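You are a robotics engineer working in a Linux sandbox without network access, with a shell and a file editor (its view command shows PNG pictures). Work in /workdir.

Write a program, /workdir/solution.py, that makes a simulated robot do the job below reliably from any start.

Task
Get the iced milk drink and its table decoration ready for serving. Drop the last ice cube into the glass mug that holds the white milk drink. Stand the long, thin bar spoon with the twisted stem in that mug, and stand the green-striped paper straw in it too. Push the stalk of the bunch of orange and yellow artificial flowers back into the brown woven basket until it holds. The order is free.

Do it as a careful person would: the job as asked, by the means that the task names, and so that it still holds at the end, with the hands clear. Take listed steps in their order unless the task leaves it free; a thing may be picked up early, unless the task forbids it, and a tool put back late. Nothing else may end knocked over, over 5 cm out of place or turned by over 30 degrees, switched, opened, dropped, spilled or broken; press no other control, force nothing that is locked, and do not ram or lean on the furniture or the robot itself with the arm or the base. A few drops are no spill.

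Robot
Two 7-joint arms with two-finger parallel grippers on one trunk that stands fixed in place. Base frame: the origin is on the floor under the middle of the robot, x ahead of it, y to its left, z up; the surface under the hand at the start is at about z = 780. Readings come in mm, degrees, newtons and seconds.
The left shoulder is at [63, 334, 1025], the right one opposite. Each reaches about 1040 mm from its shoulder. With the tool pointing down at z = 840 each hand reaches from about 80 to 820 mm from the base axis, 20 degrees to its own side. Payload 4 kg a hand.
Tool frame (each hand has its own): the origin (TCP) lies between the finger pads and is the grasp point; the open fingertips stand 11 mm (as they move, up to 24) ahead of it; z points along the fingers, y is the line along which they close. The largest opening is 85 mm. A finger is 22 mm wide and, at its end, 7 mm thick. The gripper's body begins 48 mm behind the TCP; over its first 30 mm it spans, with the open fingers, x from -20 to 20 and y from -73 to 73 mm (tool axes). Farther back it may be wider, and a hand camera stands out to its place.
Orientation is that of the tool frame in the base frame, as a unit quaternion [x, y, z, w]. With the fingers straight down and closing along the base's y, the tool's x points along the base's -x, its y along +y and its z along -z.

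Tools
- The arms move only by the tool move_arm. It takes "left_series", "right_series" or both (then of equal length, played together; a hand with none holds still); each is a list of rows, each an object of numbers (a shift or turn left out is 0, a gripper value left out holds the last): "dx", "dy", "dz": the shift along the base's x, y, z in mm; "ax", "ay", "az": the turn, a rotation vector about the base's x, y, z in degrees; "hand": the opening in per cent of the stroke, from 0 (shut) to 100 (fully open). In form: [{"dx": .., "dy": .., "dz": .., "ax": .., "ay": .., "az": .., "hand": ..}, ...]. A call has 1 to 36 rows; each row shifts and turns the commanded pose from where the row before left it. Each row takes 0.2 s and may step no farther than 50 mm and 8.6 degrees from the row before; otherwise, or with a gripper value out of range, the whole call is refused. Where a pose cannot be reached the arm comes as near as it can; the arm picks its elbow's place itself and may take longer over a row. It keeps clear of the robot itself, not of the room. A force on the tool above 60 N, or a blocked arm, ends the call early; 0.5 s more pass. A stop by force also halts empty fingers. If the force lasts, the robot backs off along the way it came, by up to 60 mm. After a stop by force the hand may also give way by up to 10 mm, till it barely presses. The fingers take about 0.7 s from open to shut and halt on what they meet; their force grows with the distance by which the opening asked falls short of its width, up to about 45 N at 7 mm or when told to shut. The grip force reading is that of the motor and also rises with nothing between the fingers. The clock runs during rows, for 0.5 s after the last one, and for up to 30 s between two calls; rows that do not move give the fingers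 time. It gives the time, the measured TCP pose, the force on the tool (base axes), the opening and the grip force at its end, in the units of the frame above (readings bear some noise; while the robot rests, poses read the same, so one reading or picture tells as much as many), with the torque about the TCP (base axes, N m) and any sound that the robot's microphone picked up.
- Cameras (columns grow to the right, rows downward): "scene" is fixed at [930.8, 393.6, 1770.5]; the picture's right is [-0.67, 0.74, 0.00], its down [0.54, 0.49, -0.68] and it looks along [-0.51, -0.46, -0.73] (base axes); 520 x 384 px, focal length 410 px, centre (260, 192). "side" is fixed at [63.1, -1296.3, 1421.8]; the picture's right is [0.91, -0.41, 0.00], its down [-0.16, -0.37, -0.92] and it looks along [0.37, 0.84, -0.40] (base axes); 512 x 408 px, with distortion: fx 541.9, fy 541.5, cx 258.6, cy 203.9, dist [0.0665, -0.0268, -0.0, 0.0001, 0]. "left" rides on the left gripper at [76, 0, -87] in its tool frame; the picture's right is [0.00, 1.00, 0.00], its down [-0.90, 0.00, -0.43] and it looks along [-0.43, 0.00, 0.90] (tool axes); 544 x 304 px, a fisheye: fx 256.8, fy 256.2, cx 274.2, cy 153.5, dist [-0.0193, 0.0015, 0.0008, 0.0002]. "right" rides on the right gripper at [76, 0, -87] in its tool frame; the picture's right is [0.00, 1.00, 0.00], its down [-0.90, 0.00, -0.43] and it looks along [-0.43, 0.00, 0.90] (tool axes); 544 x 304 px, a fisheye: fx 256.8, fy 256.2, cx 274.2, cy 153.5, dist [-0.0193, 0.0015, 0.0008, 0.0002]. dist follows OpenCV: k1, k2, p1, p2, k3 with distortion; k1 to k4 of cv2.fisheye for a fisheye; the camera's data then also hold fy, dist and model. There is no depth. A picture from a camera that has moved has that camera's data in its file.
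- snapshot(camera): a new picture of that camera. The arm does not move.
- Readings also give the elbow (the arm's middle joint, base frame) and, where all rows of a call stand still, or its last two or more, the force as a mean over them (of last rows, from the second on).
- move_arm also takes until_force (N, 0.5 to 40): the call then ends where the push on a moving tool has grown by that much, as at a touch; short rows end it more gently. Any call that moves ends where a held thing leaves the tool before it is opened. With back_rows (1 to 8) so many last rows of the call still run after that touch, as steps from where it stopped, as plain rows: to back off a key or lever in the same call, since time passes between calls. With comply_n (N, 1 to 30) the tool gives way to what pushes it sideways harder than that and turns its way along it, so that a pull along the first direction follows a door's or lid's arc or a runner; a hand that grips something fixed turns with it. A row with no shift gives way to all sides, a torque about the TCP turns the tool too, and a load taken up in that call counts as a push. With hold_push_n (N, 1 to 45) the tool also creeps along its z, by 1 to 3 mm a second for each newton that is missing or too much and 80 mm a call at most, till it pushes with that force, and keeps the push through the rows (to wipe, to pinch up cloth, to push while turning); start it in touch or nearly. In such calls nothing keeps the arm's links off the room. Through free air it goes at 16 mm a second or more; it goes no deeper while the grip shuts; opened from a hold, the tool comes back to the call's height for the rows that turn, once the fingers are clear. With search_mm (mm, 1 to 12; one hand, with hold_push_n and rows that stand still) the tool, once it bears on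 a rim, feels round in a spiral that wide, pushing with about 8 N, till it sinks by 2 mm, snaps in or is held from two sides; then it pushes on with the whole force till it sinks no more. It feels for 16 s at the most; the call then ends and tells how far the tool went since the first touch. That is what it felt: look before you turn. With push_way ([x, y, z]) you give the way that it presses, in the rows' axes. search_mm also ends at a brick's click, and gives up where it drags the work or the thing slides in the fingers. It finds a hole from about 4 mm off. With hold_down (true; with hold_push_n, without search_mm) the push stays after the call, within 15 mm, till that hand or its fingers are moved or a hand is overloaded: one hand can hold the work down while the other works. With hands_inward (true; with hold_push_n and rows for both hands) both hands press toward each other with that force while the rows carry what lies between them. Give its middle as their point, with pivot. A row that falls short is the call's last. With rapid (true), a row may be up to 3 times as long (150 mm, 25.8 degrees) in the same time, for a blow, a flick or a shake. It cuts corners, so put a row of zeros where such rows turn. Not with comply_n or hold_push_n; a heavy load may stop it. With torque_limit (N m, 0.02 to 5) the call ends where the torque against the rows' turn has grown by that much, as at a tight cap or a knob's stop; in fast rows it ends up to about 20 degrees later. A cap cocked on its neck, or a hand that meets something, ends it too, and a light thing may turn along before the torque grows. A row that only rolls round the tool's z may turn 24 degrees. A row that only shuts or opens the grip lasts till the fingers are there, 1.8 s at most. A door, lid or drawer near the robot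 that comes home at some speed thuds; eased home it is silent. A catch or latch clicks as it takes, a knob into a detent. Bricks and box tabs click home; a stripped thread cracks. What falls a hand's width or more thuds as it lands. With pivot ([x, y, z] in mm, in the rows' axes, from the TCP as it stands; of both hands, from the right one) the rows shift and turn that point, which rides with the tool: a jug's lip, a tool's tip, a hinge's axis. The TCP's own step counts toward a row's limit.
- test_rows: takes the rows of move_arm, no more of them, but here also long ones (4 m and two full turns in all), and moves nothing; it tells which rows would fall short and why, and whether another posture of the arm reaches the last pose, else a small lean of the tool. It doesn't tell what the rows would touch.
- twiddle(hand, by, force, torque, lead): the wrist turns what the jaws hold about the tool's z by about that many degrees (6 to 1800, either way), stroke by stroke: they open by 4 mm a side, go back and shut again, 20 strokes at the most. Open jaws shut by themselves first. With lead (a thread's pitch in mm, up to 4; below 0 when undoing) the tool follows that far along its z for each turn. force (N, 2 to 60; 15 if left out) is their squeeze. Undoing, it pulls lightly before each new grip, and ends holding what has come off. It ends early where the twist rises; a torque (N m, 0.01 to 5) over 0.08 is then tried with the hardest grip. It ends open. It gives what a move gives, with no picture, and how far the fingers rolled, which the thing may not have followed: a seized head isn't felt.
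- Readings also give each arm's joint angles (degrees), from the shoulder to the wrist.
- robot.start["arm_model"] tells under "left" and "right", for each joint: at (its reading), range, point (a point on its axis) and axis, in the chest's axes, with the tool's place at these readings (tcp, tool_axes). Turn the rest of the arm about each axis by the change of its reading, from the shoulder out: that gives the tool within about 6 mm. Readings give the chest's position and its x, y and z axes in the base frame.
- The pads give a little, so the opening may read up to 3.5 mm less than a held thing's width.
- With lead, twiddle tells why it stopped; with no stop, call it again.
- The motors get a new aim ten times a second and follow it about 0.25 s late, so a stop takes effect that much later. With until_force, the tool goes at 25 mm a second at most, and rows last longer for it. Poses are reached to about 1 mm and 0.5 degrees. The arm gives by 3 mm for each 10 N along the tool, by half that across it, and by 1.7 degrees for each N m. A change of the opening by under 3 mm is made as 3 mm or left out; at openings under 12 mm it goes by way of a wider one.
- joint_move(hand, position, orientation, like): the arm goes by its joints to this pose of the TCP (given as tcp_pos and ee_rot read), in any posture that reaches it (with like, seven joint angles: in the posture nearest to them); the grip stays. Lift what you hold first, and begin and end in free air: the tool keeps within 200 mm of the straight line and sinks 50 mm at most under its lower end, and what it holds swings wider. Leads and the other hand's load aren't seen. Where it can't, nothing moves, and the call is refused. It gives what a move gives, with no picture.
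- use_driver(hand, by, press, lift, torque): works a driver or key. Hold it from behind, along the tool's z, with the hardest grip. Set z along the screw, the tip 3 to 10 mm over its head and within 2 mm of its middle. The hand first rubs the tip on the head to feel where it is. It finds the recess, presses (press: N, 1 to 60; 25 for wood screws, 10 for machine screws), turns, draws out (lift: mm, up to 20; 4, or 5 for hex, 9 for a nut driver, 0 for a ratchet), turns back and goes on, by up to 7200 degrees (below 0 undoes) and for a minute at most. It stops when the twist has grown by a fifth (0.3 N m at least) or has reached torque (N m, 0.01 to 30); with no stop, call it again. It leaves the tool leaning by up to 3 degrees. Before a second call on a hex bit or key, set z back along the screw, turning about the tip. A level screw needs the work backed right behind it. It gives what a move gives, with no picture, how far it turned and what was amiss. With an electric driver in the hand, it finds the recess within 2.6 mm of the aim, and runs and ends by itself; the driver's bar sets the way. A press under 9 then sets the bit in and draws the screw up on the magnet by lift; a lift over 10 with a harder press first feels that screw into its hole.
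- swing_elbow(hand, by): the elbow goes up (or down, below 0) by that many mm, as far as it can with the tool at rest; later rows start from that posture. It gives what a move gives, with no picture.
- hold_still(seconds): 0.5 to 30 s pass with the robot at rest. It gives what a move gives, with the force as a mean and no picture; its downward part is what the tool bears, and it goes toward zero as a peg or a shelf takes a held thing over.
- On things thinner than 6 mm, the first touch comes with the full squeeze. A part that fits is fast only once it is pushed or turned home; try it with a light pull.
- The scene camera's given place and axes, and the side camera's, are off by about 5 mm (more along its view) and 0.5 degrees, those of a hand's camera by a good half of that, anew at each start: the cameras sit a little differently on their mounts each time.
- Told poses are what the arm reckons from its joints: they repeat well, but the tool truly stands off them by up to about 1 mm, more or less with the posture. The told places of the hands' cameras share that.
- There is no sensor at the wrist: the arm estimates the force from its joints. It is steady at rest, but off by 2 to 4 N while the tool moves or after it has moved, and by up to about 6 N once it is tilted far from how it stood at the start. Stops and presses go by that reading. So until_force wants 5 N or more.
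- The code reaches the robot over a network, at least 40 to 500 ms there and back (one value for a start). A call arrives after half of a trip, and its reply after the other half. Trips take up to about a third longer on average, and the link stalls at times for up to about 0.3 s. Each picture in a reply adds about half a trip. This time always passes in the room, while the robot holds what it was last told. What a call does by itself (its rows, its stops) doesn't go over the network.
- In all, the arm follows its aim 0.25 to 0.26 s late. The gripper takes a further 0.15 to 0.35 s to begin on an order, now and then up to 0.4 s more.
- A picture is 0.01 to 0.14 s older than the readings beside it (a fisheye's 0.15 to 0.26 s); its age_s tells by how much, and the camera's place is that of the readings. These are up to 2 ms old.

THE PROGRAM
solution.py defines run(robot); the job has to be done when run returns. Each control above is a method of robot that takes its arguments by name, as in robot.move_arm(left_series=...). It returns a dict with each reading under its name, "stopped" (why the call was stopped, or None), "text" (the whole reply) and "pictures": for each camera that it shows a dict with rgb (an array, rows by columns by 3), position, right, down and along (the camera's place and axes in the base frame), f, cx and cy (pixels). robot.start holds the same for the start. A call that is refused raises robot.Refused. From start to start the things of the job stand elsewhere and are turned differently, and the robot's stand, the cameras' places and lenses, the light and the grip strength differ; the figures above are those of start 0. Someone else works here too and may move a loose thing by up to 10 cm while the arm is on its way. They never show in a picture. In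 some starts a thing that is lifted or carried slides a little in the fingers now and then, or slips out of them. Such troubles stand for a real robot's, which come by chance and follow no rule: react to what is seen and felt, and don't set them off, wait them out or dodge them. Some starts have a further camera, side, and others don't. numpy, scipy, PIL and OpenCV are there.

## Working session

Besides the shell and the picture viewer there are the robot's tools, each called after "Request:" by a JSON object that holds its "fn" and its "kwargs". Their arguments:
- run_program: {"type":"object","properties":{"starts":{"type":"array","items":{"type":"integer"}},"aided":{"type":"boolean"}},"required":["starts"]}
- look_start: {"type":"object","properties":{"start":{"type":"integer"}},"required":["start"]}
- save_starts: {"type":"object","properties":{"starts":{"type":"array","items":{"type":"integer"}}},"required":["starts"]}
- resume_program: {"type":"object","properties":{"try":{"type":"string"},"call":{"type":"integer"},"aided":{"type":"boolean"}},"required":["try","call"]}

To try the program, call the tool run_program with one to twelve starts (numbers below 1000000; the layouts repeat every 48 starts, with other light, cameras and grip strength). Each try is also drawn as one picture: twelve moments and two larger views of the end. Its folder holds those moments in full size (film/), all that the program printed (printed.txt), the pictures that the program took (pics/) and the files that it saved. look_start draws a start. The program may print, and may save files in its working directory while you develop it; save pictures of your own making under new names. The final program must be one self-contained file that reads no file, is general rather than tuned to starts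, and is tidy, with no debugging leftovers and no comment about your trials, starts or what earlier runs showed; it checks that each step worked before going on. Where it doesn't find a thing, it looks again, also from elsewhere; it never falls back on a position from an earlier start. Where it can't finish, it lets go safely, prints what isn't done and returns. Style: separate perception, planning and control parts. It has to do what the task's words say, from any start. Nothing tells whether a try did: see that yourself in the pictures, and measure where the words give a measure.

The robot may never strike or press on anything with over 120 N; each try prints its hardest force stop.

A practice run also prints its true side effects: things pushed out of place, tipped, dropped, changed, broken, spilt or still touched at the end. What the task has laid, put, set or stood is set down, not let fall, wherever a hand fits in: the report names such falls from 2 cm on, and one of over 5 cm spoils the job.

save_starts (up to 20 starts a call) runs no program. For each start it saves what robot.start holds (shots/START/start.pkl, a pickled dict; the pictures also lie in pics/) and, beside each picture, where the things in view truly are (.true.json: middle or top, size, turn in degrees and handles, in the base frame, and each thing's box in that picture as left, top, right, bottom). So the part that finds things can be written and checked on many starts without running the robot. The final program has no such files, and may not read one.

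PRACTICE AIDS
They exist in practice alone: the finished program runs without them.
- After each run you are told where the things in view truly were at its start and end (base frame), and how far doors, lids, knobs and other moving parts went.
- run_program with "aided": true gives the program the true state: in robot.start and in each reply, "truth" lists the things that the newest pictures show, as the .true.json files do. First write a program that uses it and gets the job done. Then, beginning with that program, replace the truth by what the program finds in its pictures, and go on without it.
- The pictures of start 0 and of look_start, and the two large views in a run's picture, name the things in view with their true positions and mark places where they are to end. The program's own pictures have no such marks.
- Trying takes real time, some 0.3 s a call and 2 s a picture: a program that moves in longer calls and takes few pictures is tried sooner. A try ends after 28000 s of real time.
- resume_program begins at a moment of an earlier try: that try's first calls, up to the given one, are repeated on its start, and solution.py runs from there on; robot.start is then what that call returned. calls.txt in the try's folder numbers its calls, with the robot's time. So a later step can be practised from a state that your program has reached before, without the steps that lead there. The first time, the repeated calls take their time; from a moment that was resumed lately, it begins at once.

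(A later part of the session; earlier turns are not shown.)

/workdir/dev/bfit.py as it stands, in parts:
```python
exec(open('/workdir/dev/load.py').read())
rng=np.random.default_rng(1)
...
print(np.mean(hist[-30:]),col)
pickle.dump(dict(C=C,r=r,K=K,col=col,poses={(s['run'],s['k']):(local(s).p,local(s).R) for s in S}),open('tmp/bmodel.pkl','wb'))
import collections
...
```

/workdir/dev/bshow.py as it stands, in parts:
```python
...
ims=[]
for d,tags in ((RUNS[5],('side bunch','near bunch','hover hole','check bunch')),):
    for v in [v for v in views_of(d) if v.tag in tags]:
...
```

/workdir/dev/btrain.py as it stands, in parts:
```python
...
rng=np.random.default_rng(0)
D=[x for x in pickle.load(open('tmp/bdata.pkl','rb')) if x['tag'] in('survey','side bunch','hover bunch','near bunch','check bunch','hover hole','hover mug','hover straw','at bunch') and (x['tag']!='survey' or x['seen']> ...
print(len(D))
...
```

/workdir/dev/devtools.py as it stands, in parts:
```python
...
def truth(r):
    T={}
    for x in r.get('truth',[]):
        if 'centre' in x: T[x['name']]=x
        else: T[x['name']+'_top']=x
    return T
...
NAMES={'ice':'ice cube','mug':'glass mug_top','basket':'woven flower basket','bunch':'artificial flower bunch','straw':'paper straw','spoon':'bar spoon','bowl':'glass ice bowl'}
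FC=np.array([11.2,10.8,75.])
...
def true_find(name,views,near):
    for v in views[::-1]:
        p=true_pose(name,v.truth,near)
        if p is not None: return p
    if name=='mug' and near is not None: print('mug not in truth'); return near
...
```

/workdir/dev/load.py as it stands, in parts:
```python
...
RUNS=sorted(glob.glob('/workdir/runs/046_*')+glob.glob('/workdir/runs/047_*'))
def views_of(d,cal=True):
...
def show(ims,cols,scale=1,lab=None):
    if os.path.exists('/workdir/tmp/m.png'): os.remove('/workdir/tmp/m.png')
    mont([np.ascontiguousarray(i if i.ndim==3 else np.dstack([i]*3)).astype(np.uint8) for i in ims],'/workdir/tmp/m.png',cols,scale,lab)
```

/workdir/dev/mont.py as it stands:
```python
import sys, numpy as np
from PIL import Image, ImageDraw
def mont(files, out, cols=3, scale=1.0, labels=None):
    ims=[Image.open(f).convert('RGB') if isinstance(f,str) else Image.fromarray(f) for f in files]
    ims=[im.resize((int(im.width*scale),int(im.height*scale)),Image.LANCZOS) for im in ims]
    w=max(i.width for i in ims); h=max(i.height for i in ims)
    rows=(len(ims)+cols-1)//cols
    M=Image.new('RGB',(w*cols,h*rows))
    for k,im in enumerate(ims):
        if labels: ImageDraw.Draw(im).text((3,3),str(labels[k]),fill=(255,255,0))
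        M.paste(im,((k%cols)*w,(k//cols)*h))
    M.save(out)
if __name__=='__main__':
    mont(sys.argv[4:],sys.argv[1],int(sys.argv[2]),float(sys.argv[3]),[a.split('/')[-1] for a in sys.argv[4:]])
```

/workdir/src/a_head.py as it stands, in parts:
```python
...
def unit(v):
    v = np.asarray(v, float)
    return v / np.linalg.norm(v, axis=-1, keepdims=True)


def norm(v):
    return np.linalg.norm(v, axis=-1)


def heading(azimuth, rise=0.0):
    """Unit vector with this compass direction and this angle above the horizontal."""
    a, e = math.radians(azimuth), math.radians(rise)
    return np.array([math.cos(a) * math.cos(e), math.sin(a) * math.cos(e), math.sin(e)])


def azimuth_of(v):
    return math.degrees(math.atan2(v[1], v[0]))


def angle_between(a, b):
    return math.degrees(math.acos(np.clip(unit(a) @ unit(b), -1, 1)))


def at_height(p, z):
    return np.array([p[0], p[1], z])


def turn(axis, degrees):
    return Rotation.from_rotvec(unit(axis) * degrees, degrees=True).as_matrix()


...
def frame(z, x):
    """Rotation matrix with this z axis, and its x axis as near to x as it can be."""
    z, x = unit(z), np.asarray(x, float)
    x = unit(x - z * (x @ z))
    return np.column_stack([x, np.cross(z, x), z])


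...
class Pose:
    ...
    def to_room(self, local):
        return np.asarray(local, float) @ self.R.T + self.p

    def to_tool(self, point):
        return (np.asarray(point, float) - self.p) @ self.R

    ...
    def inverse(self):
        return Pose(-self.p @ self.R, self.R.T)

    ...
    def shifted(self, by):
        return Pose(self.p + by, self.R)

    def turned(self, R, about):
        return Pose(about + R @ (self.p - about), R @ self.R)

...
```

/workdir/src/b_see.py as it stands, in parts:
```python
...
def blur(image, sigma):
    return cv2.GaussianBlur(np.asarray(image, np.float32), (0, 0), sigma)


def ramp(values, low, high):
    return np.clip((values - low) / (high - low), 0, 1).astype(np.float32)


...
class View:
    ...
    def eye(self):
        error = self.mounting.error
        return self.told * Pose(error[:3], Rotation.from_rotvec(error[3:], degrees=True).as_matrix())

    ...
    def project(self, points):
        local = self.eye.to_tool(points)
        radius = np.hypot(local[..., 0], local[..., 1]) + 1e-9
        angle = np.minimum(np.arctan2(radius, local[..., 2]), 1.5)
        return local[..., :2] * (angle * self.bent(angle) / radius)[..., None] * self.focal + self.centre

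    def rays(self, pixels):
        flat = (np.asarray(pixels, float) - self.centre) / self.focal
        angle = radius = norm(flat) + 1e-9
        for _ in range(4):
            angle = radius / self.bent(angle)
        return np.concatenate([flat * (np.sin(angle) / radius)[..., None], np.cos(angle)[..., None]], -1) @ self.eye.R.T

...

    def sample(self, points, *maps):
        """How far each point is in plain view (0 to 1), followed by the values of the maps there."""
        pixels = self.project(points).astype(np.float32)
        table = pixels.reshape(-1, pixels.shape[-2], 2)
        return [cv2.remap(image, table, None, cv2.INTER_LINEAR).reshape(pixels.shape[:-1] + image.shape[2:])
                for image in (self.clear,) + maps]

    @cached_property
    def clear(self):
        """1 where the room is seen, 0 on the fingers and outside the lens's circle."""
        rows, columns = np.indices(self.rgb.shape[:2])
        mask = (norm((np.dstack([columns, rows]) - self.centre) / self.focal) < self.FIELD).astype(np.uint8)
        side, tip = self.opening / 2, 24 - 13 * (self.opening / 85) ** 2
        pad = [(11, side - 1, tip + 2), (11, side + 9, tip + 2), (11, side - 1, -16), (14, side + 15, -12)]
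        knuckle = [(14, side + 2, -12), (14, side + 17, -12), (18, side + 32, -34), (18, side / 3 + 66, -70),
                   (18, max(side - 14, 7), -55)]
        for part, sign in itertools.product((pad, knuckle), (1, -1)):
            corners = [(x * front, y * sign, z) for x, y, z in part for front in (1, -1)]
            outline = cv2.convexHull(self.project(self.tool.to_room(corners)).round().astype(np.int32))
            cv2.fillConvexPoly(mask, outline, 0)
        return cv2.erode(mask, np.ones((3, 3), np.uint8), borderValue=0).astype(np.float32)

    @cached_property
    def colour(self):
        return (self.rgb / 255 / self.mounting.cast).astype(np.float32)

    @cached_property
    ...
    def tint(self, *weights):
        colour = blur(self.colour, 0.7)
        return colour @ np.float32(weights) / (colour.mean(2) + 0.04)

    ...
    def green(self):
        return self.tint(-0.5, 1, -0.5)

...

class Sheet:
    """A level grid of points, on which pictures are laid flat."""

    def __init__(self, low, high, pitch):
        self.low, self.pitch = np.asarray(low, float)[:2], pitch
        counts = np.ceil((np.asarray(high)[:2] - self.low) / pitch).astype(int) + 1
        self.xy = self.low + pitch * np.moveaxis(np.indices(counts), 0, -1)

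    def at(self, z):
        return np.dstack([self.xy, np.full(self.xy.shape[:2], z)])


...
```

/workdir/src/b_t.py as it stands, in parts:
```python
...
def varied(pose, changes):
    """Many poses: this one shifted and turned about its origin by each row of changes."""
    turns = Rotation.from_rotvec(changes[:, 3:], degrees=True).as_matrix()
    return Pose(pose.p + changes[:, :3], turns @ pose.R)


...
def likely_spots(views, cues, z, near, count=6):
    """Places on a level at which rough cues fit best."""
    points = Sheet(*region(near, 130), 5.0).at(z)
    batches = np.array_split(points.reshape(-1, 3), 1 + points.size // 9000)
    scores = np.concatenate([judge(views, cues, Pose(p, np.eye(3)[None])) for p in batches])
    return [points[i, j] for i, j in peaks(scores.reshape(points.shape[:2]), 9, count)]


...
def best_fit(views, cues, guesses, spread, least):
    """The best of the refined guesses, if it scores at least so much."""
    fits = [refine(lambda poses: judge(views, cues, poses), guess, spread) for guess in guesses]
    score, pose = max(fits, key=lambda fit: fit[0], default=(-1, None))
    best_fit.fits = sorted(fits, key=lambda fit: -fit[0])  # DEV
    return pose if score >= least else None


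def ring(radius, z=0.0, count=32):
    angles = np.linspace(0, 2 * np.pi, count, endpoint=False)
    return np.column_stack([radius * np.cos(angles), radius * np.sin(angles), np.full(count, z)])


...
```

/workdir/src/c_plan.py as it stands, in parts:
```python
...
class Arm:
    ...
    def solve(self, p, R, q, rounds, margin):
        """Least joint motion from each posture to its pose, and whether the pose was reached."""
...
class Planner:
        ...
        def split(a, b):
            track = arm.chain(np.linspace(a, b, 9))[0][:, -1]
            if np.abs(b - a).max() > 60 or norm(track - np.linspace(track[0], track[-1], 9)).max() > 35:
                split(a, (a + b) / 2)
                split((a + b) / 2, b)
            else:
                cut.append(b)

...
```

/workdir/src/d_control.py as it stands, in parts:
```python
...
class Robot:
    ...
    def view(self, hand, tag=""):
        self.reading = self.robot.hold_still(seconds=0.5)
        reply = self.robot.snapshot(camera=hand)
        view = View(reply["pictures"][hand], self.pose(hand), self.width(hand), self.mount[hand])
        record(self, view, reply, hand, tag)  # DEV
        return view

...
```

```bash
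cd /workdir && cat > src/b_z.py <<'E'
BUNCH_PARTS = {
    "orange": [(55, -26, 106, 9), (70, -33, 107, 8), (73, -17, 105, 10), (57, -12, 105, 10), (48, 7, 99, 7),
               (83, 14, 80, 5), (91, 20, 90, 4), (72, 20, 84, 8), (85, 26, 87, 5), (74, 30, 87, 7), (39, 19, 101, 7),
               (15, 18, 94, 13), (34, 64, 89, 7), (25, 58, 100, 8), (23, 72, 80, 8), (11, 68, 89, 9),
               (-11, 56, 94, 14), (-10, 46, 115, 7), (-25, 55, 95, 13), (-26, 47, 111, 9), (-57, 29, 116, 8),
               (-64, 12, 103, 13)],
    "yellow": [(17.4, -8.5, 139.3, 11), (-58, -11, 105, 9), (-21, -43, 111, 4), (42, -14, 115, 8.5), (38, 3, 109, 7),
               (27, 3, 134, 7), (38, 13, 118, 9), (30, 17, 133, 6), (15, 11, 133, 10), (-40, 37, 128, 9)],
    "leaf": [(-25, -8, 91, 15), (-47, -16, 93, 11), (-11, -35, 102, 13), (-10, -48, 104, 9), (5, -26, 97, 16),
             (22, -28, 95, 11), (6, 1, 77, 19), (77, 15, 97, 4), (63, 16, 92, 7), (37, 20, 86, 14), (12, 49, 97, 9),
             (9, 37, 94, 10), (-14, 37, 100, 12), (-27, 40, 87, 18), (-21, 19, 84, 17), (-46, 9, 107, 10),
             (-50, 9, 93, 19)] + [(0, 0, z, STALK_RADIUS) for z in np.arange(4, STALK_LENGTH + 4, 6.5)]}
BUNCH = np.vstack(list(BUNCH_PARTS.values()))
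BUNCH_MIDDLE, CROWN = np.array([5.0, 12.0, 100.0]), np.array(BUNCH_PARTS["yellow"][0][:3])
BLOOMS = BUNCH[:-8]  # DEV


class Flowers:
    """The orange, yellow and green of one view around a place, to be compared with the balls of the bunch."""

    COLOURS = np.repeat(np.float32([[0.75, 0.1, 0], [0, 0.8, 0.15], [0, 0, 0.9]]),
                        [len(balls) for balls in BUNCH_PARTS.values()], 0)

    def __init__(self, view, place, pitch):
        self.eye = view.eye.p
        scale = view.focal[0] / max(norm(place - self.eye), 120)
        self.pitch, half = pitch, view.focal[0] * math.asin(min(1, 135 / norm(place - self.eye)))
        low, high = np.clip(view.project(place) + [[-half], [half]], 0, view.rgb.shape[1::-1])
        pixels = Sheet(low, high, pitch * scale).xy
        self.rays = view.rays(pixels).astype(np.float32)
        self.seen, self.colours = view.sample(self.eye + self.rays, blur(view.flowers, pitch * scale / 3))

    def painted(self, pose):
        centres = (pose.to_room(BUNCH[:, :3]) - self.eye).astype(np.float32)
        order = np.argsort(norm(centres))
        ahead = np.maximum(self.rays @ centres[order].T, 0)
        aside = np.sqrt(np.maximum((centres[order] ** 2).sum(1) - ahead ** 2, 0))
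        passing = np.clip(0.5 + (aside - np.float32(BUNCH[order, 3])) / (1.3 * self.pitch), 0, 1).cumprod(-1)
        return -np.diff(passing, prepend=np.float32(1)) @ self.COLOURS[order]

    def misfit(self, pose, smear=0.0):
        return blur((self.painted(pose) - self.colours) * self.seen[..., None], 0.1 + smear / self.pitch).ravel()

    def overlap(self, pose):
        painted, colours = (image * self.seen[..., None] for image in (self.painted(pose), self.colours))
        return np.array([2 * (painted * colours).sum(), (painted ** 2 + colours ** 2).sum() + 10])


def match_bunch(sights, pose, spread, smear, rounds):
    """Gauss-Newton fit of the bunch's pose; each row of spread is a way in which it may differ from the given one."""
    def changed(x):
        poses = varied(pose, x[None] @ spread)
        return Pose(poses.p[0], poses.R[0])

    def misfit(x):
        return np.concatenate([sight.misfit(changed(x), smear) * (1 + smear / 4) for sight in sights] + [x])

    x, nudges = np.zeros(len(spread)), 0.7 / norm(spread)
    for _ in range(rounds):
        here = misfit(x)
        slopes = np.column_stack([misfit(x + nudge) - here for nudge in np.diag(nudges)]) / nudges
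        x = x - 1.3 * np.linalg.solve(slopes.T @ slopes, slopes.T @ here)
    shared, total = sum(sight.overlap(changed(x)) for sight in sights)
    return shared / total, changed(x)


def follow_bunch(views, guess, spread, least=0.68):
    """The bunch's pose near a guess, if the views bear it out."""
    middle = guess.to_room(BUNCH_MIDDLE)
    pose = match_bunch([Flowers(view, middle, 6) for view in views], guess, spread, 9, 6)[1]
    middle = pose.to_room(BUNCH_MIDDLE)
    score, pose = match_bunch([Flowers(view, middle, 3) for view in views], pose, spread, 0, 8)
    best_fit.fits = [(score, pose)]  # DEV
    return pose if score >= least else None


def hinge(pose, height, axis, degrees):
    """The way in which a pose varies that turns about an axis through a point on its z axis."""
    return np.concatenate([np.cross(pose.z * height, axis) * math.radians(degrees), np.multiply(axis, degrees)])


def lying_bunch(middle, azimuth, roll):
    """The pose in which the bunch rests on the stalk's tip and on its lowest blooms."""
    blooms = BUNCH[BUNCH[:, 2] > STALK_LENGTH + 10]
    rise = np.degrees(np.arctan2(blooms[:, 3] - blooms[:, :3] @ heading(roll) - STALK_RADIUS, blooms[:, 2])).max()
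    R = frame(heading(azimuth, rise), UP) @ turn(UP, -roll)
    return Pose(at_height(middle - R @ BUNCH_MIDDLE, STICK_LEVEL), R)


def lying_spread(pose):
    return np.vstack([np.diag([15, 15, 1, 0, 0, 0])[:3], hinge(pose, 80, UP, 10), hinge(pose, 0, pose.z, 8),
                      hinge(pose, 0, unit(np.cross(pose.z, UP)), 2)])


def find_bunch(views, near):
    """The bunch is a heap of orange, yellow and green that lies on the table."""
    found = None if near is None else follow_bunch(views, near, lying_spread(near))
    if found is not None:
        return found
    rough = [Cue(name, [np.vstack([ring(20, 0, 6), ring(45, 0, 10)])], None, 0.3) for name in ("bloom", "leaf")]
    fits = []
    for spot in likely_spots(views, rough, TABLE + 60, near and Pose(near.to_room(BUNCH_MIDDLE)), 2):
        sights = [Flowers(view, spot, 9) for view in best_views(views, spot)]
        guesses = [lying_bunch(spot, azimuth, roll) for azimuth in range(0, 360, 30) for roll in range(0, 360, 30)]
        guesses.sort(key=lambda pose: sum((sight.misfit(pose, 12) ** 2).sum() for sight in sights))
        fits += [match_bunch(sights, pose, lying_spread(pose), 9, 8) for pose in guesses[:6]]
    if not fits:
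        return None
    pose = max(fits, key=lambda fit: fit[0])[1]
    find_bunch.fits = fits  # DEV
    return follow_bunch(best_views(views, pose.to_room(BUNCH_MIDDLE)), pose, lying_spread(pose))


def best_views(views, place, count=3):
    def merit(view):
        return view.sample(place + ring(60), view.light)[0].mean() ** 2 / norm(place - view.eye.p)

    return sorted(views, key=merit)[-count:]


E
python - <<'E'
s=open('/workdir/src/b_see.py').read()
old=s[s.index('    @cached_property\n    def orange'):s.index('class Sheet')]
new='''    @cached_property
    def leaf(self):
        return ramp(self.green, 0.1, 0.25) * (1 - self.bloom)

    @cached_property
    def flowers(self):
        """Three maps in one: orange, yellow and green."""
        orange = self.bloom * ramp(self.tint(1, -1, 0), 0.05, 0.2)
        return np.dstack([orange, self.bloom - orange, self.leaf])


'''
open('/workdir/src/b_see.py','w').write(s.replace(old,new))
E
cat > dev/evb.py <<'E'
exec(open('/workdir/dev/load.py').read())
mode=sys.argv[1]; rng=np.random.default_rng(0)
M=pickle.load(open('tmp/bmodel.pkl','rb'))['poses']
def rep(P,T):
    if P is None: return 'None %.2f'%(best_fit.fits[0][0] if best_fit.fits else -1)
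    a=np.degrees(Rotation.from_matrix(T.R.T@P.R).as_rotvec())
    return f'{best_fit.fits[0][0]:.2f} g{T.to_tool(P.to_room([0,0,39]))-[0,0,39]} a{a}'.replace('  ',' ')
np.set_printoptions(precision=0,suppress=True,floatmode='fixed',sign=' ')
for d in RUNS:
    V=views_of(d); out=[]; t0=time.time()
    if mode=='survey':
        T=true_find('bunch',V[:4],None); P=find_bunch(V[:8],None); out.append(rep(P,T)+' '+' '.join('%.2f'%f[0] for f in find_bunch.fits))
    else:
        for v in [v for v in V if v.tag in mode.split(',') and v.hand=='left'][:3]:
            T=true_find('bunch',V[:v.k+1],None); s=float(sys.argv[2])
            G=T.turned(turn(UP,rng.normal()*s/2),T.to_room([0,0,50])).shifted(heading(rng.uniform(0,360))*s)
            out.append(rep(find_bunch([v],G),T))
    print(d[-3:],' | '.join(out).replace('.',' .',0),round(time.time()-t0,1))
E
export OMP_NUM_THREADS=1; python dev/evb.py survey > tmp/o1 2>&1 & python dev/evb.py "side bunch" 15 > tmp/o2 2>&1; wait; cat tmp/o1 tmp/o2
```

```text
t13 0.89 g[ 0. -2. -1.] a[-0. -1. -0.] 0.87 0.86 0.86 0.84 0.67 0.85 0.42 0.41 0.43 0.41 0.38 0.42 2.9
rt2 0.88 g[-1. -1. 1.] a[ 1. 1. 0.] 0.86 0.86 0.86 0.84 0.86 0.86 0.40 0.43 0.43 0.37 0.39 0.36 2.4
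100 0.88 g[-0. 1. 2.] a[ 0. 1. 1.] 0.86 0.86 0.86 0.86 0.86 0.84 0.53 0.51 0.51 0.52 0.48 0.52 2.8
101 0.82 g[-1. -0. 2.] a[ 0. 1. 1.] 0.80 0.80 0.77 0.80 0.44 0.44 0.42 0.42 0.41 0.41 0.41 0.42 2.8
102 0.88 g[-0. -0. 2.] a[ 0. 1. 1.] 0.86 0.85 0.86 0.86 0.83 0.85 0.52 0.53 0.51 0.51 0.52 0.53 2.7
103 0.88 g[-0. 0. 2.] a[ 0. 1. 1.] 0.86 0.86 0.86 0.46 0.84 0.86 0.86 0.86 0.86 0.84 0.43 0.86 2.9
104 0.87 g[ 1. -0. 1.] a[ 0. 1. 1.] 0.85 0.85 0.85 0.85 0.83 0.45 0.45 0.44 0.44 0.45 0.44 0.44 2.7
105 0.89 g[ 0. -0. 1.] a[ 0. 1. 0.] 0.87 0.87 0.86 0.86 0.85 0.86 0.31 0.40 0.31 0.37 0.29 0.40 2.3
106 0.89 g[-0. 2. 1.] a[ 0. 1. 0.] 0.86 0.85 0.86 0.86 0.86 0.82 0.43 0.40 0.42 0.41 0.40 0.43 2.4
107 0.84 g[-2. -3. 1.] a[-1. 2. 2.] 0.82 0.82 0.82 0.83 0.83 0.81 0.53 0.52 0.50 0.51 0.52 0.50 2.7
108 0.86 g[-0. -1. 1.] a[-0. 2. 1.] 0.85 0.83 0.84 0.82 0.44 0.83 0.48 0.45 0.49 0.45 0.47 0.48 2.7
109 0.88 g[ 1. -1. -1.] a[-0. -1. -0.] 0.86 0.85 0.86 0.84 0.85 0.86 0.49 0.47 0.48 0.48 0.49 0.47 3.1
110 0.88 g[ 0. 0. 1.] a[ 0. 1. 1.] 0.85 0.84 0.85 0.85 0.85 0.81 0.33 0.36 0.41 0.45 0.43 0.42 2.7
111 0.88 g[ 0. -1. -0.] a[ 0. 1. 1.] 0.86 0.86 0.86 0.86 0.86 0.75 0.53 0.52 0.51 0.52 0.54 0.53 2.8
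t13 0.85 g[ 0. -2. -1.] a[ 1. -0. 1.] | 0.86 g[-1. -1. -2.] a[-0. -1. 3.] 0.8
rt2 0.87 g[ 0. -0. 1.] a[ 1. 1. 1.] | 0.86 g[-1. -1. 0.] a[ 1. -0. 1.] 0.6
100 0.88 g[ 0. 1. 2.] a[ 1. 1. 1.] | 0.86 g[-1. 1. -0.] a[ 1. -0. 0.] | 0.83 g[-12. -11. -12.] a[-9. 10. 6.] 1.0
101 0.78 g[-1. 0. 1.] a[ 1. 0. 3.] | 0.83 g[-1. -0. 0.] a[ 1. 0. 0.] 0.6
102 0.86 g[ 0. -0. 2.] a[ 1. 1. 1.] | 0.86 g[-1. -1. 0.] a[ 1. -0. 0.] | 0.83 g[ 1. -1. -0.] a[ 1. -0. -1.] 1.0
103 0.78 g[-1. -0. 1.] a[ 1. 1. 3.] | 0.84 g[-1. -0. -0.] a[ 1. -0. -0.] 0.6
104 0.80 g[-1. 1. 1.] a[ 1. 1. 3.] | 0.87 g[-0. -0. -1.] a[ 1. -0. 0.] 0.6
105 0.88 g[ 1. 0. 1.] a[ 1. 1. 2.] | 0.87 g[ 1. -1. -2.] a[ 1. -0. 0.] 0.6
106 0.82 g[-1. 2. 1.] a[ 1. 0. 2.] | 0.86 g[ 0. 2. -2.] a[ 1. -0. 0.] 0.6
107 0.82 g[-0. -1. 1.] a[ 1. 1. 2.] | 0.81 g[-1. -2. -1.] a[ 1. -0. 1.] 0.6
108 0.77 g[-1. -1. 0.] a[ 1. 1. 3.] | 0.84 g[-0. -1. -2.] a[ 1. -0. 1.] 0.6
109 0.85 g[ 1. -1. -1.] a[ 1. 0. 1.] | 0.85 g[-1. -0. -2.] a[-0. -1. 1.] 0.6
110 0.81 g[-1. 0. 0.] a[ 0. 0. 2.] | 0.87 g[-0. -0. -1.] a[ 1. -0. -0.] 0.6
111 0.86 g[ 1. -1. 1.] a[ 1. 1. 2.] | 0.87 g[-0. -1. -1.] a[ 1. -0. 0.] 0.7
```

```bash
cd /workdir && export OMP_NUM_THREADS=1; python dev/evb.py "hover bunch,near bunch" 8 > tmp/o1 2>&1 & python dev/evb.py "hover bunch,near bunch" 50 > tmp/o2 2>&1; wait; cat tmp/o1 tmp/o2; python - <<'E'
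exec(open('/workdir/dev/load.py').read())
V=views_of(RUNS[2]); ims=[]
for v in [v for v in V if v.tag=='side bunch'][2:4]:
    T=true_find('bunch',V[:v.k+1],None); P=find_bunch([v],T); print(v.k,v.truth.get(NAMES['bunch']),P.p,T.p,azimuth_of(P.R[2]),azimuth_of(T.R[2]),angle_between(P.z,UP))
    a=v.rgb.copy()
    for Q,c in((T,(255,0,0)),(P,(0,255,255))):
        for q in v.project(Q.to_room([[0,0,0],[0,0,50],CROWN])): cv2.circle(a,tuple(q.round().astype(int)),2,c,-1)
    ims.append(a)
show(ims,2,1.3)
E
```

```text
t13 0.90 g[-0. -1. -2.] a[-1. -1. -0.] | 0.88 g[-0. 0. -0.] a[-1. -2. -8.] 0.5
rt2 0.88 g[ 0. -0. 0.] a[ 0. 0. 1.] | 0.83 g[-0. -1. 4.] a[-1. 2. 6.] 0.5
100 0.88 g[ 0. 0. 2.] a[ 0. 1. 1.] | 0.83 g[-2. 0. 6.] a[ 1. 3. 2.] 0.5
101 0.87 g[-0. 0. 1.] a[ 0. 1. 1.] | 0.82 g[-0. -0. 6.] a[ 1. 2. 6.] 0.5
102 0.88 g[ 0. -0. 1.] a[ 0. 0. 1.] | 0.82 g[-1. -1. 6.] a[ 1. 2. 2.] | 0.89 g[-0. 1. -1.] a[-1. -1. 0.] 0.7
103 0.86 g[ 0. 0. 1.] a[ 0. 1. 1.] | 0.80 g[-2. 3. 2.] a[ 1.  3. 10.] 0.5
104 0.87 g[ 1. -0. 2.] a[ 0. 1. 1.] | 0.83 g[-0. 1. 6.] a[ 2. 1. 9.] 0.5
105 0.89 g[ 1. 1. 0.] a[ 1. 1. 1.] | 0.76 g[-0. -3. 4.] a[-1. 4. 7.] 0.5
106 0.89 g[ 1. 1. 2.] a[ 0. 1. 1.] | 0.84 g[-2. 2. 6.] a[ 2. 3. 2.] 0.5
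107 0.83 g[-0. -1. -0.] a[ 0. 1. 2.] | 0.76 g[-1. -1. 4.] a[ 0. 2. 3.] 0.5
108 0.87 g[ 1. -1. -0.] a[-0. 1. 1.] | 0.81 g[-1. 1. 2.] a[ 0. -0. 2.] 0.5
109 0.89 g[ 1. -0. -2.] a[-1. -1. 1.] | 0.87 g[ 1. 1. -2.] a[-2. -3. -4.] 0.5
110 0.89 g[ 1. 1. 0.] a[ 0. 0. 1.] | 0.82 g[-1. 1. 5.] a[ 1. 3. 2.] 0.5
111 0.88 g[ 1. 0. -1.] a[ 0. 0. 1.] | 0.82 g[-1. -1. 5.] a[ 1. 3. 1.] 0.5
t13 0.91 g[-0. -0. -2.] a[-1. -1. -0.] | 0.73 g[-4. 3. 6.] a[ 6. -5. -28.] 0.5
rt2 0.88 g[ 0. -1. 1.] a[ 0. 1. 1.] | 0.83 g[-1. 0. 1.] a[-2. 1. 10.] 1.1
100 0.88 g[ 0. 0. 2.] a[ 0. 1. 1.] | 0.82 g[-2. -0. 7.] a[ 2. 3. 2.] 1.6
101 0.87 g[-0. 0. 1.] a[ 0. 1. 1.] | 0.84 g[ 1. -0. 3.] a[-0. -0. 8.] 1.6
102 0.87 g[ 0. -2. 1.] a[-1. 1. 2.] | 0.71 g[ 2. -2. -9.] a[-6. -2. 21.] | 0.87 g[-3. -1. -2.] a[-3. 0. 1.] 0.7
103 0.86 g[ 0. -0. 1.] a[-0. 1. 1.] | 0.80 g[-3. 3. 2.] a[ 1. -0. 4.] 1.0
104 0.87 g[ 0. -1. 2.] a[ 0. 1. 1.] | 0.83 g[-0. 1. 6.] a[ 1. 1. 5.] 1.1
105 0.70 g[ 2. -17. -1.] a[-12.  1.  6.] | None 0.62 1.0
106 0.89 g[ 1. 2. 1.] a[ 0. 1. 0.] | 0.84 g[-2. 2. 6.] a[ 2. 3. 2.] 1.7
107 0.83 g[-1. -1. -1.] a[ 0. 1. 2.] | 0.76 g[-1. -1. 3.] a[-1. 2. 4.] 1.6
108 0.87 g[ 1. -1. -0.] a[-0. 1. 1.] | 0.81 g[-1. 2. 1.] a[ 0. -0. 3.] 1.7
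109 0.85 g[ 1. -1. -2.] a[ 1. -0. 4.] | 0.85 g[ 1. -0. -2.] a[-0. -3. 5.] 0.5
110 0.89 g[ 1. 1. 0.] a[ 0. 0. 1.] | 0.82 g[-1. 0. 5.] a[ 1. 3. 2.] 1.7
111 0.83 g[ 2. -7. 1.] a[-3. 1. 4.] | 0.82 g[-1. -1. 5.] a[ 1. 2. 2.] 0.5
33 {'name': 'artificial flower bunch', 'centre': [984.0, -200.0, 850.0], 'size': [133.0, 173.0, 150.0], 'yaw': -154.0, 'tilt': 160, 'foot_top_z': [748.0, 953.0]} [ 983.063 -134.965  916.458] [ 988.397 -159.99   915.169] 33.51699407712776 47.99999999999997 147.61113571965407
34 {'name': 'artificial flower bunch', 'centre': [984.0, -200.0, 850.0], 'size': [133.0, 173.0, 150.0], 'yaw': -154.0, 'tilt': 160, 'foot_top_z': [748.0, 953.0]} [ 974.779 -159.259  916.431] [ 988.397 -159.99   915.169] 21.375268262792 47.99999999999997 156.05455660035452
```

View /workdir/tmp/m.png

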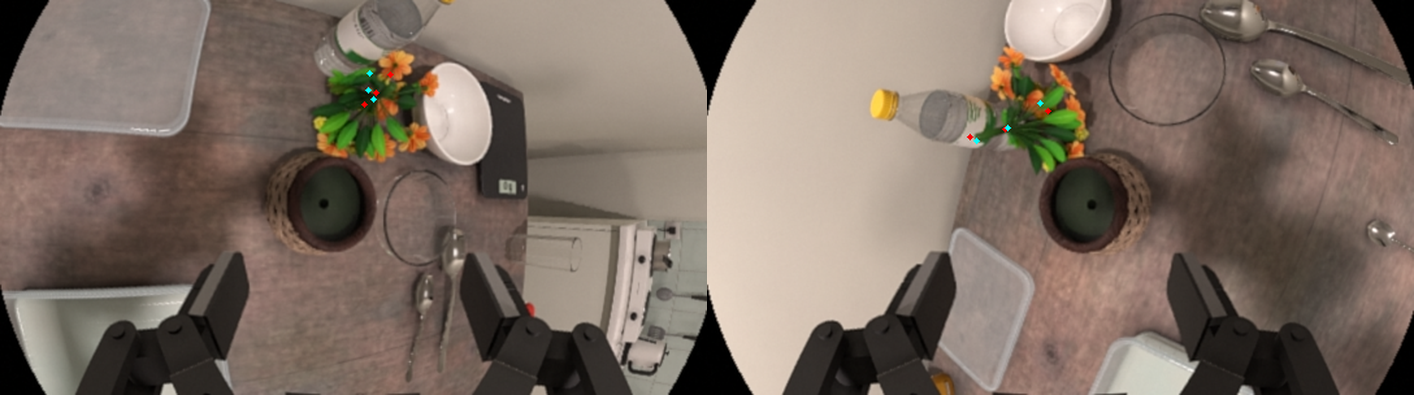

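```bash
cd /workdir && cat >> src/b_z.py <<'E'
def held_bunch(view, held):
    """The bunch's pose in the hand that took this view: it may have slid and turned between the pads."""
    pose, across = view.tool * held, view.tool.R[:, 1]
    pads = pose.to_tool(view.tool.p)[2]
    deep = np.cross(across, pose.z)
    spread = np.array([hinge(pose, pads, across, 5), hinge(pose, pads, pose.z, 6), hinge(pose, pads, deep, 0.3),
                       [*(pose.z * 3), 0, 0, 0], [*(deep * 0.7), 0, 0, 0], [*(across * 0.3), 0, 0, 0]])
    found = follow_bunch([view], pose, spread)
    return found and view.tool.inverse() * found


def standing_bunch(views, guess):
    """The bunch's pose where its stalk is in the basket, which hides it."""
    spread = np.vstack([np.diag([4, 4, 4, 0, 0, 0])[:3], [hinge(guess, 0, axis, 4) for axis in np.eye(3)]])
    return follow_bunch(views, guess, spread)


E
cat > dev/evh.py <<'E'
exec(open('/workdir/dev/load.py').read())
np.set_printoptions(precision=1,suppress=True,floatmode='fixed',sign=' ')
for d in RUNS:
    V=views_of(d); out=[]; held=None
    for v in V:
        if v.tag=='at bunch':
            T=true_find('bunch',V[:v.k+1],None); held=v.tool.inverse()*T; out.append(f'\n   nominal tip {held.p} ')
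        if v.tag in('up bunch','hover hole','slit 15') and held is not None:
            H=held_bunch(v,held); s=best_fit.fits[0][0]
            if H is None: out.append(f'{v.tag} None {s:.2f}'); continue
            t=v.truth.get(NAMES['bunch']); W=v.tool*H
            out.append(f'{s:.2f} tip {H.p} pitch {math.degrees(math.atan2(H.z[2],H.z[0])):.1f}'+(f' dc {(W.to_room(FC)-t["centre"])@v.tool.R} dt {angle_between(W.z,UP)-t["tilt"]:.0f}' if v.tag=='slit 15' else ''))
    print(d[-3:],' | '.join(out).replace('  ',' '))
E
OMP_NUM_THREADS=1 python dev/evh.py; python - <<'E'
exec(open('/workdir/dev/load.py').read())
ims=[];lab=[]
for d in RUNS:
    V=views_of(d)
    for tag in('hover hole','slit 40','slit 15'):
        v=[v for v in V if v.tag==tag]
        if not v: continue
        v=v[0]; a=v.rgb[184:304,236:316].astype(float); g=np.percentile(a[30:,32:48],90); a=np.clip((a/(g*1.5))**.8*255,0,255).astype(np.uint8)
        h=true_find('basket',V[:v.k+1],None).p; a=cv2.resize(a,None,fx=2,fy=2,interpolation=cv2.INTER_CUBIC); q=(v.project(h)-[236,184]+.25)*2
        cv2.line(a,(0,int(q[1])),(14,int(q[1])),(255,0,255)); cv2.line(a,(int(q[0]),228),(int(q[0]),240),(255,0,255))
        ims.append(a); lab.append(d[-3:]+tag[-4:])
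show(ims,12,1,lab)
E
```

```text
t13 
  nominal tip [-37.4  0.0 29.2] | 0.85 tip [-39.4  0.1 28.0] pitch -12.1 | 0.84 tip [-38.5  0.0 28.1] pitch -12.3 | 0.84 tip [-38.1  0.1 27.2] pitch -12.2 dc [-0.0 -1.0 -0.6] dt 0
rt2 
  nominal tip [-37.8  0.6 29.0] | 0.88 tip [-37.1  0.6 31.2] pitch -15.5 | 0.88 tip [-37.0  0.6 31.7] pitch -15.7 | 0.89 tip [-37.0  0.6 31.4] pitch -15.7 dc [-0.2 1.3 1.7] dt -2
100 
  nominal tip [-37.4  0.4 28.4] | 0.87 tip [-34.7  0.5 29.8] pitch -16.0 | 0.88 tip [-34.8  0.5 29.7] pitch -16.1 | 0.89 tip [-35.4  0.5 29.4] pitch -15.7 dc [ 0.8 1.7 0.0] dt -1
101 
  nominal tip [-37.7 -0.5 28.6] | 0.84 tip [-36.1 -0.4 31.9] pitch -16.2 | 0.80 tip [-35.4 -0.2 33.3] pitch -17.6 | 0.83 tip [-35.8 -0.2 32.9] pitch -17.0 dc [ 0.5 0.1 2.1] dt -2
102 
  nominal tip [-37.3  0.8 28.7] | 
  nominal tip [-37.0 -0.4 29.1] | 0.84 tip [-37.1 -0.3 30.0] pitch -15.2 | 0.79 tip [-37.8 -0.2 22.8] pitch -4.4 | 0.80 tip [-37.9 -0.2 22.1] pitch -4.1 dc [ 0.6 -0.6 -0.0] dt 1
103 
  nominal tip [-37.8 -0.4 29.0] | 0.87 tip [-36.4 -0.1 30.6] pitch -16.0 | 0.85 tip [-35.6 -0.1 31.8] pitch -17.0 | 0.86 tip [-35.7 -0.2 31.2] pitch -16.6 dc [ 1.3 0.5 1.0] dt -2
104 
  nominal tip [-38.1 -0.3 29.1] | 0.87 tip [-35.8 -0.2 30.7] pitch -16.1 | 0.86 tip [-36.1 -0.3 31.3] pitch -16.0 | 0.87 tip [-36.0 -0.2 30.9] pitch -15.4 dc [ 1.4 1.4 0.1] dt -2
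105 
  nominal tip [-37.2 -0.4 29.0] | 0.87 tip [-35.5 -0.2 30.8] pitch -17.5 | 0.88 tip [-36.2 -0.2 29.2] pitch -15.7 | 0.88 tip [-36.4 -0.2 28.5] pitch -15.4 dc [ 2.1 -0.2 -1.0] dt -2
106 
  nominal tip [-37.2  0.3 28.9] | 0.89 tip [-35.6  0.5 29.3] pitch -15.6 | 0.89 tip [-34.5  0.6 29.9] pitch -16.6 | 0.89 tip [-34.2  0.4 29.3] pitch -16.4 dc [ 1.2 2.1 -1.3] dt -2
107 
  nominal tip [-37.3  0.6 28.6] | 0.83 tip [-35.9  0.5 30.9] pitch -16.5 | 0.81 tip [-34.2  0.7 32.5] pitch -17.4 | 0.81 tip [-34.5  1.1 32.4] pitch -17.3 dc [ 1.6 0.7 0.8] dt -3
108 
  nominal tip [-37.3  0.3 28.9] | 0.86 tip [-36.9  0.6 32.1] pitch -16.9 | 0.83 tip [-35.0  0.6 33.2] pitch -18.5 | 0.84 tip [-36.3  0.6 32.3] pitch -17.5 dc [ 0.1 0.3 0.3] dt -2
109 
  nominal tip [-37.2  0.3 29.3] | 0.83 tip [-38.7  0.4 30.6] pitch -15.6 | 0.80 tip [-36.8  0.5 31.3] pitch -16.8 | 0.81 tip [-37.4  0.4 30.8] pitch -16.4 dc [ 0.8 -1.0 0.3] dt -1
110 
  nominal tip [-37.9  0.8 29.3] | 0.88 tip [-36.0  0.9 31.6] pitch -16.4 | 0.88 tip [-35.5  0.9 31.2] pitch -16.8 | 0.89 tip [-36.2  0.9 30.8] pitch -16.5 dc [ 0.9 1.2 -0.2] dt -2
111 
  nominal tip [-37.4  0.6 28.5] | 0.88 tip [-36.5  0.7 30.4] pitch -16.2 | 0.88 tip [-34.8  0.8 31.1] pitch -17.4 | 0.88 tip [-34.9  0.7 30.7] pitch -17.2 dc [ 1.4 -0.0 0.0] dt -2
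```

View /workdir/tmp/m.png

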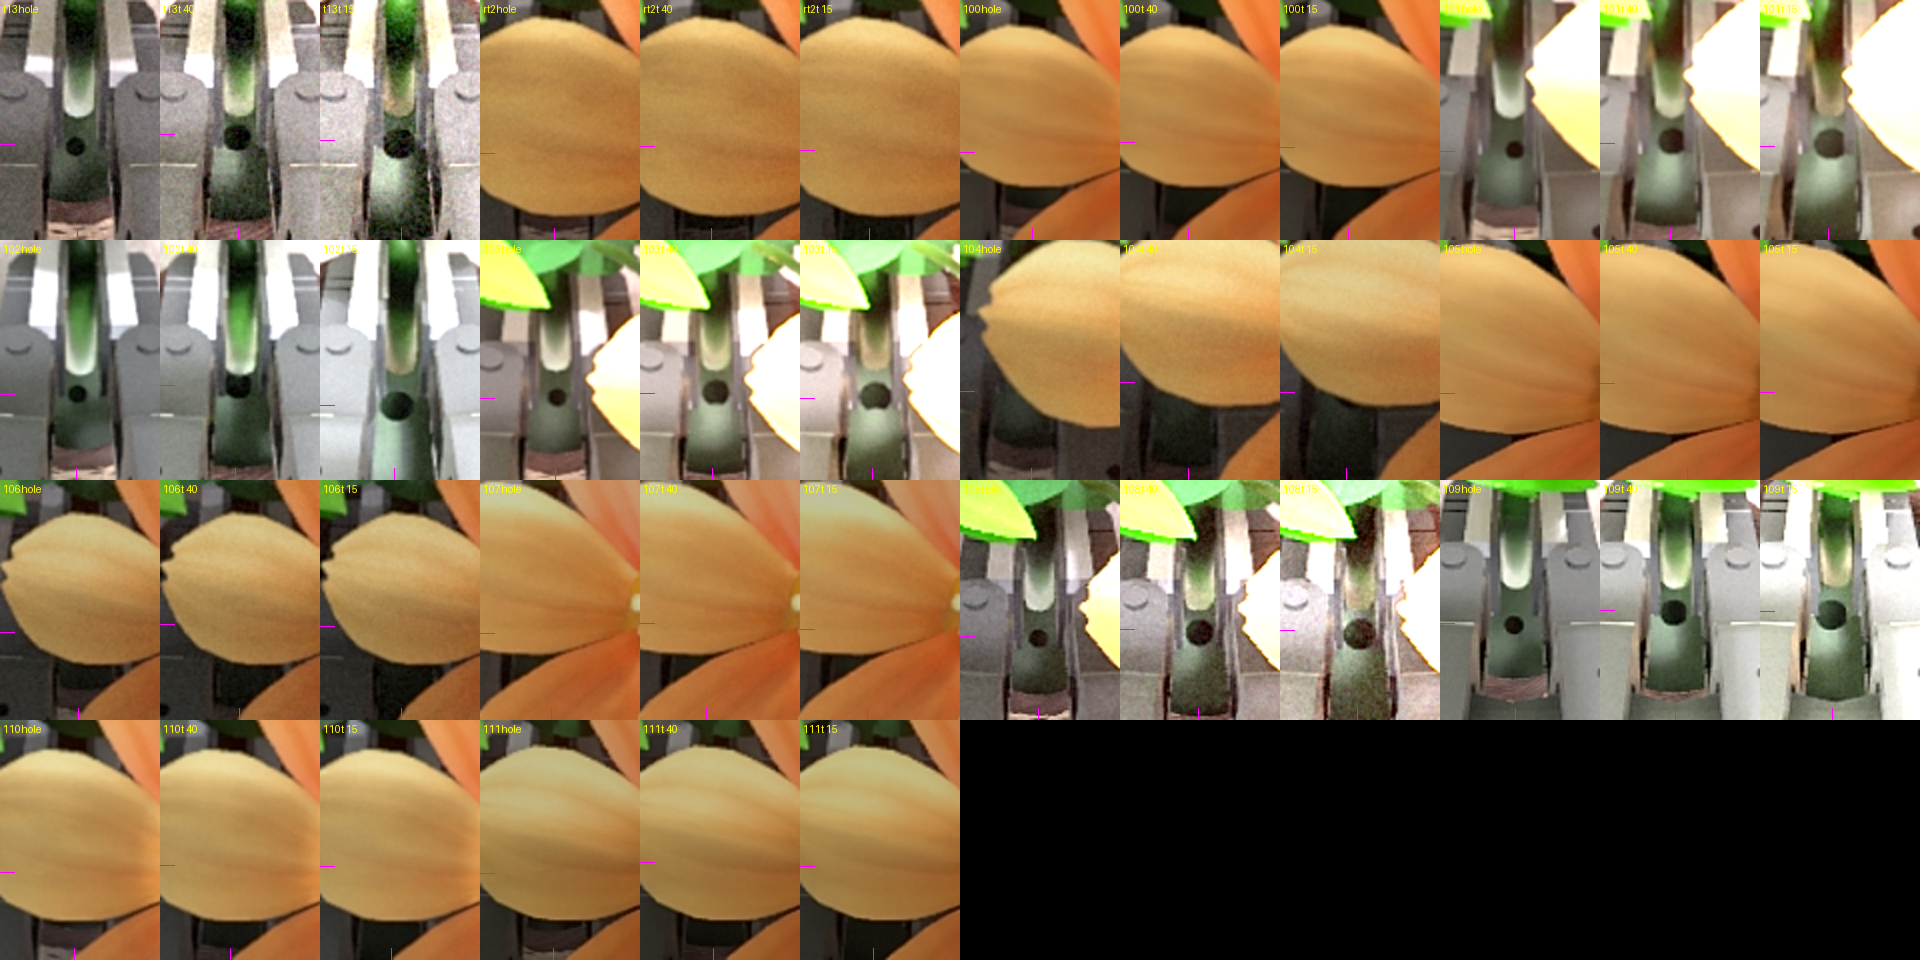

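```bash
cd /workdir && cat dev/mock.py dev/mockall.sh dev/lay.py; python - <<'E'
exec(open('/workdir/dev/load.py').read())
np.set_printoptions(precision=0,suppress=True)
for d in RUNS:
    V=views_of(d)
    for v in V:
        if v.tag=='at bunch':
            T=true_find('bunch',V[:v.k+1],None); o=-v.tool.z@T.R
            print(d[-3:],'around',round(azimuth_of(o)),'up',round(azimuth_of(T.R[2])),'tool z',v.tool.z.round(2)*100,'heading',round(azimuth_of(T.z)),T.p,np.array(v.reading['left_joint angles']))
E
```

```text
"""ideal kinematic stand-in, to catch planner failures before a real try:  python dev/mock.py START.."""
import sys,pickle,json,runpy,os,copy,time
import numpy as np
from scipy.spatial.transform import Rotation
exec(open('/workdir/dev/lay.py').read())
os.chdir('/workdir/tmp')
G={}; exec(compile(open('/workdir/solution.py').read(),'solution.py','exec'),G); G['find']=G['true_find']
G['true_held']=lambda bot,held:held; G['true_stick']=lambda bot,n,held:held; G['save_log']=lambda:0; G['print']=lambda *a,**k:None if k or a[0] in ('short','slid','pressed','crown','Not done:') else print('   ',*a,*(['after',G['LOG'][-1]['tag']] if ':' in a[0] else []))
tf=G['true_find']; G['find']=lambda n,v,near: near if near is not None else tf(n,v,near)
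class Mock:
    class Refused(Exception): pass
    def __init__(s,n):
        s.start=pickle.load(open(f'/workdir/shots/{n}/start.pkl','rb')); T=layout(n)
        T.setdefault('glass ice bowl',{'name':'glass ice bowl','centre':list(np.array(T['ice cube']['centre'])+[28,-21,2])})
        T.setdefault('glass mug_top',{'name':'glass mug','top':T['glass mug']['centre']})
        s.start['text']='heard: snap'; s.start['truth']=list(T.values())
        s.pl=G['Planner'](s.start); s.r=dict(s.start); s.calls=0
    def put(s,h,q):
        s.calls+=1
        P=s.pl.arms[h].pose(q); s.r=dict(s.r); s.r[h+'_joint angles']=list(q); s.r[h+'_tcp_pos']=list(P.p); s.r[h+'_ee_rot']=list(Rotation.from_matrix(P.R).as_quat()); return s.r
    def move_arm(s,left_series=None,right_series=None,**k):
        for h,rows in (('left',left_series),('right',right_series)):
            if not rows: continue
            q=np.array([s.r[h+'_joint angles']]); P=s.pl.arms[h].pose(q[0]); p,R=P.p,P.R; short=0
            for r in rows:
                p=p+[r.get(k,0) for k in ('dx','dy','dz')]; R=Rotation.from_rotvec([r.get(k,0) for k in ('ax','ay','az')],degrees=True).as_matrix()@R
                q,ok=s.pl.arms[h].solve(p[None],R[None],q,5,0); short+=not ok[0]
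                if 'hand' in r: s.r[h+'_width']={'ice':25,'bunch':8.5,'crown':20,'spoon':4}[G['LOG'][-1]['tag'].split()[-1]] if r['hand']==0 else max(5.4,r['hand']*.85)
            if short: print('    MOCK short',h,short,'after',G['LOG'][-1]['tag'])
            s.put(h,q[0])
        return s.r
    def joint_move(s,hand,position,orientation,like): return s.put(hand,np.array(like))
    def snapshot(s,camera): return s.r
    def hold_still(s,seconds): return s.r
for n in sys.argv[1:]:
    t=time.time(); m=Mock(int(n)); print('s'+n,end=' '); G['Job'].ATTEMPTS=1; G['run'](m); G['LOG'].clear()
cd /workdir; export OMP_NUM_THREADS=1 OPENBLAS_NUM_THREADS=1; (python dev/mock.py $(seq 0 23) > tmp/a.txt 2>&1 & python dev/mock.py $(seq 24 47) > tmp/b.txt 2>&1; wait); cat tmp/a.txt tmp/b.txt
import json,pickle
def layout(n):
    T={}
    for c in ('scene','side','left','right'):
        for x in json.load(open(f'/workdir/shots/{n}/pics/000_{c}.true.json'))['things']:
            T.setdefault(x['name']+('' if 'centre' in x else '_top'),x)
    if 'ice cube' in T: o=np.array(T['ice cube']['centre'])-[772,-374,796]
    elif 'clear plastic tub' in T: o=np.array(T['clear plastic tub']['centre'])-[650,0,812]
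    else: o=np.array(T['artificial flower bunch']['centre'])-[428,204,836]
    T.setdefault('ice cube',{'name':'ice cube','centre':list(o+[772,-374,796]),'yaw':143})
    T.setdefault('artificial flower bunch',{'name':'artificial flower bunch','centre':list(o+[428,204,836]),'yaw':-138,'tilt':55,'foot_top_z':[715,957]})
    T.setdefault('clear plastic tub',{'name':'clear plastic tub','centre':list(o+[650,0,812]),'yaw':-88})
    return T
t13 around -60 up -55 tool z [ -7. -34. -94.] heading -87 [435. 313. 784.] [-40.  44. -47. 112.  16.  41.  78.]
rt2 around -30 up 4 tool z [-28. -53. -80.] heading -53 [503. 304. 783.] [-21.  54. -16.  79. -16.  72.  85.]
100 around -30 up 4 tool z [-28. -52. -80.] heading -53 [453. 354. 783.] [-25.  50. -11.  88. -18.  70.  94.]
101 around -40 up 4 tool z [-42. -55. -72.] heading -53 [403. 254. 783.] [-17.  51. -12.  94. -22.  70.  93.]
102 around -30 up 4 tool z [-28. -52. -81.] heading -53 [453. 354. 783.] [-26.  50. -13.  88. -17.  70.  93.]
102 around -60 up -55 tool z [ -6. -34. -94.] heading -86 [452. 363. 784.] [-40.  42. -37. 108.   6.  44.  93.]
103 around -40 up 4 tool z [-42. -55. -72.] heading -53 [403. 304. 783.] [-21.  52. -10.  91. -20.  74.  96.]
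104 around -40 up 4 tool z [-42. -55. -72.] heading -53 [403. 304. 783.] [-20.  52.  -9.  91. -21.  74.  97.]
105 around -20 up 4 tool z [-13. -47. -87.] heading -53 [503. 354. 783.] [-24.  47. -11.  88. -19.  62.  89.]
106 around -30 up 4 tool z [-28. -52. -81.] heading -53 [503. 304. 783.] [-27.  56. -28.  79.  -7.  70.  78.]
107 around -30 up 4 tool z [-28. -52. -81.] heading -53 [453. 354. 783.] [-27.  50. -14.  88. -16.  70.  92.]
108 around -40 up 4 tool z [-42. -55. -72.] heading -53 [403. 304. 783.] [-30.  54. -25.  91. -10.  71.  86.]
109 around -60 up -55 tool z [ -7. -34. -94.] heading -87 [435. 313. 784.] [-49.  54. -66. 112.  38.  48.  57.]
110 around -30 up 4 tool z [-28. -52. -80.] heading -53 [453. 304. 783.] [-26.  50. -22.  90. -13.  65.  85.]
111 around -30 up 4 tool z [-28. -52. -80.] heading -53 [453. 354. 783.] [-27.  50. -14.  88. -16.  70.  93.]
```

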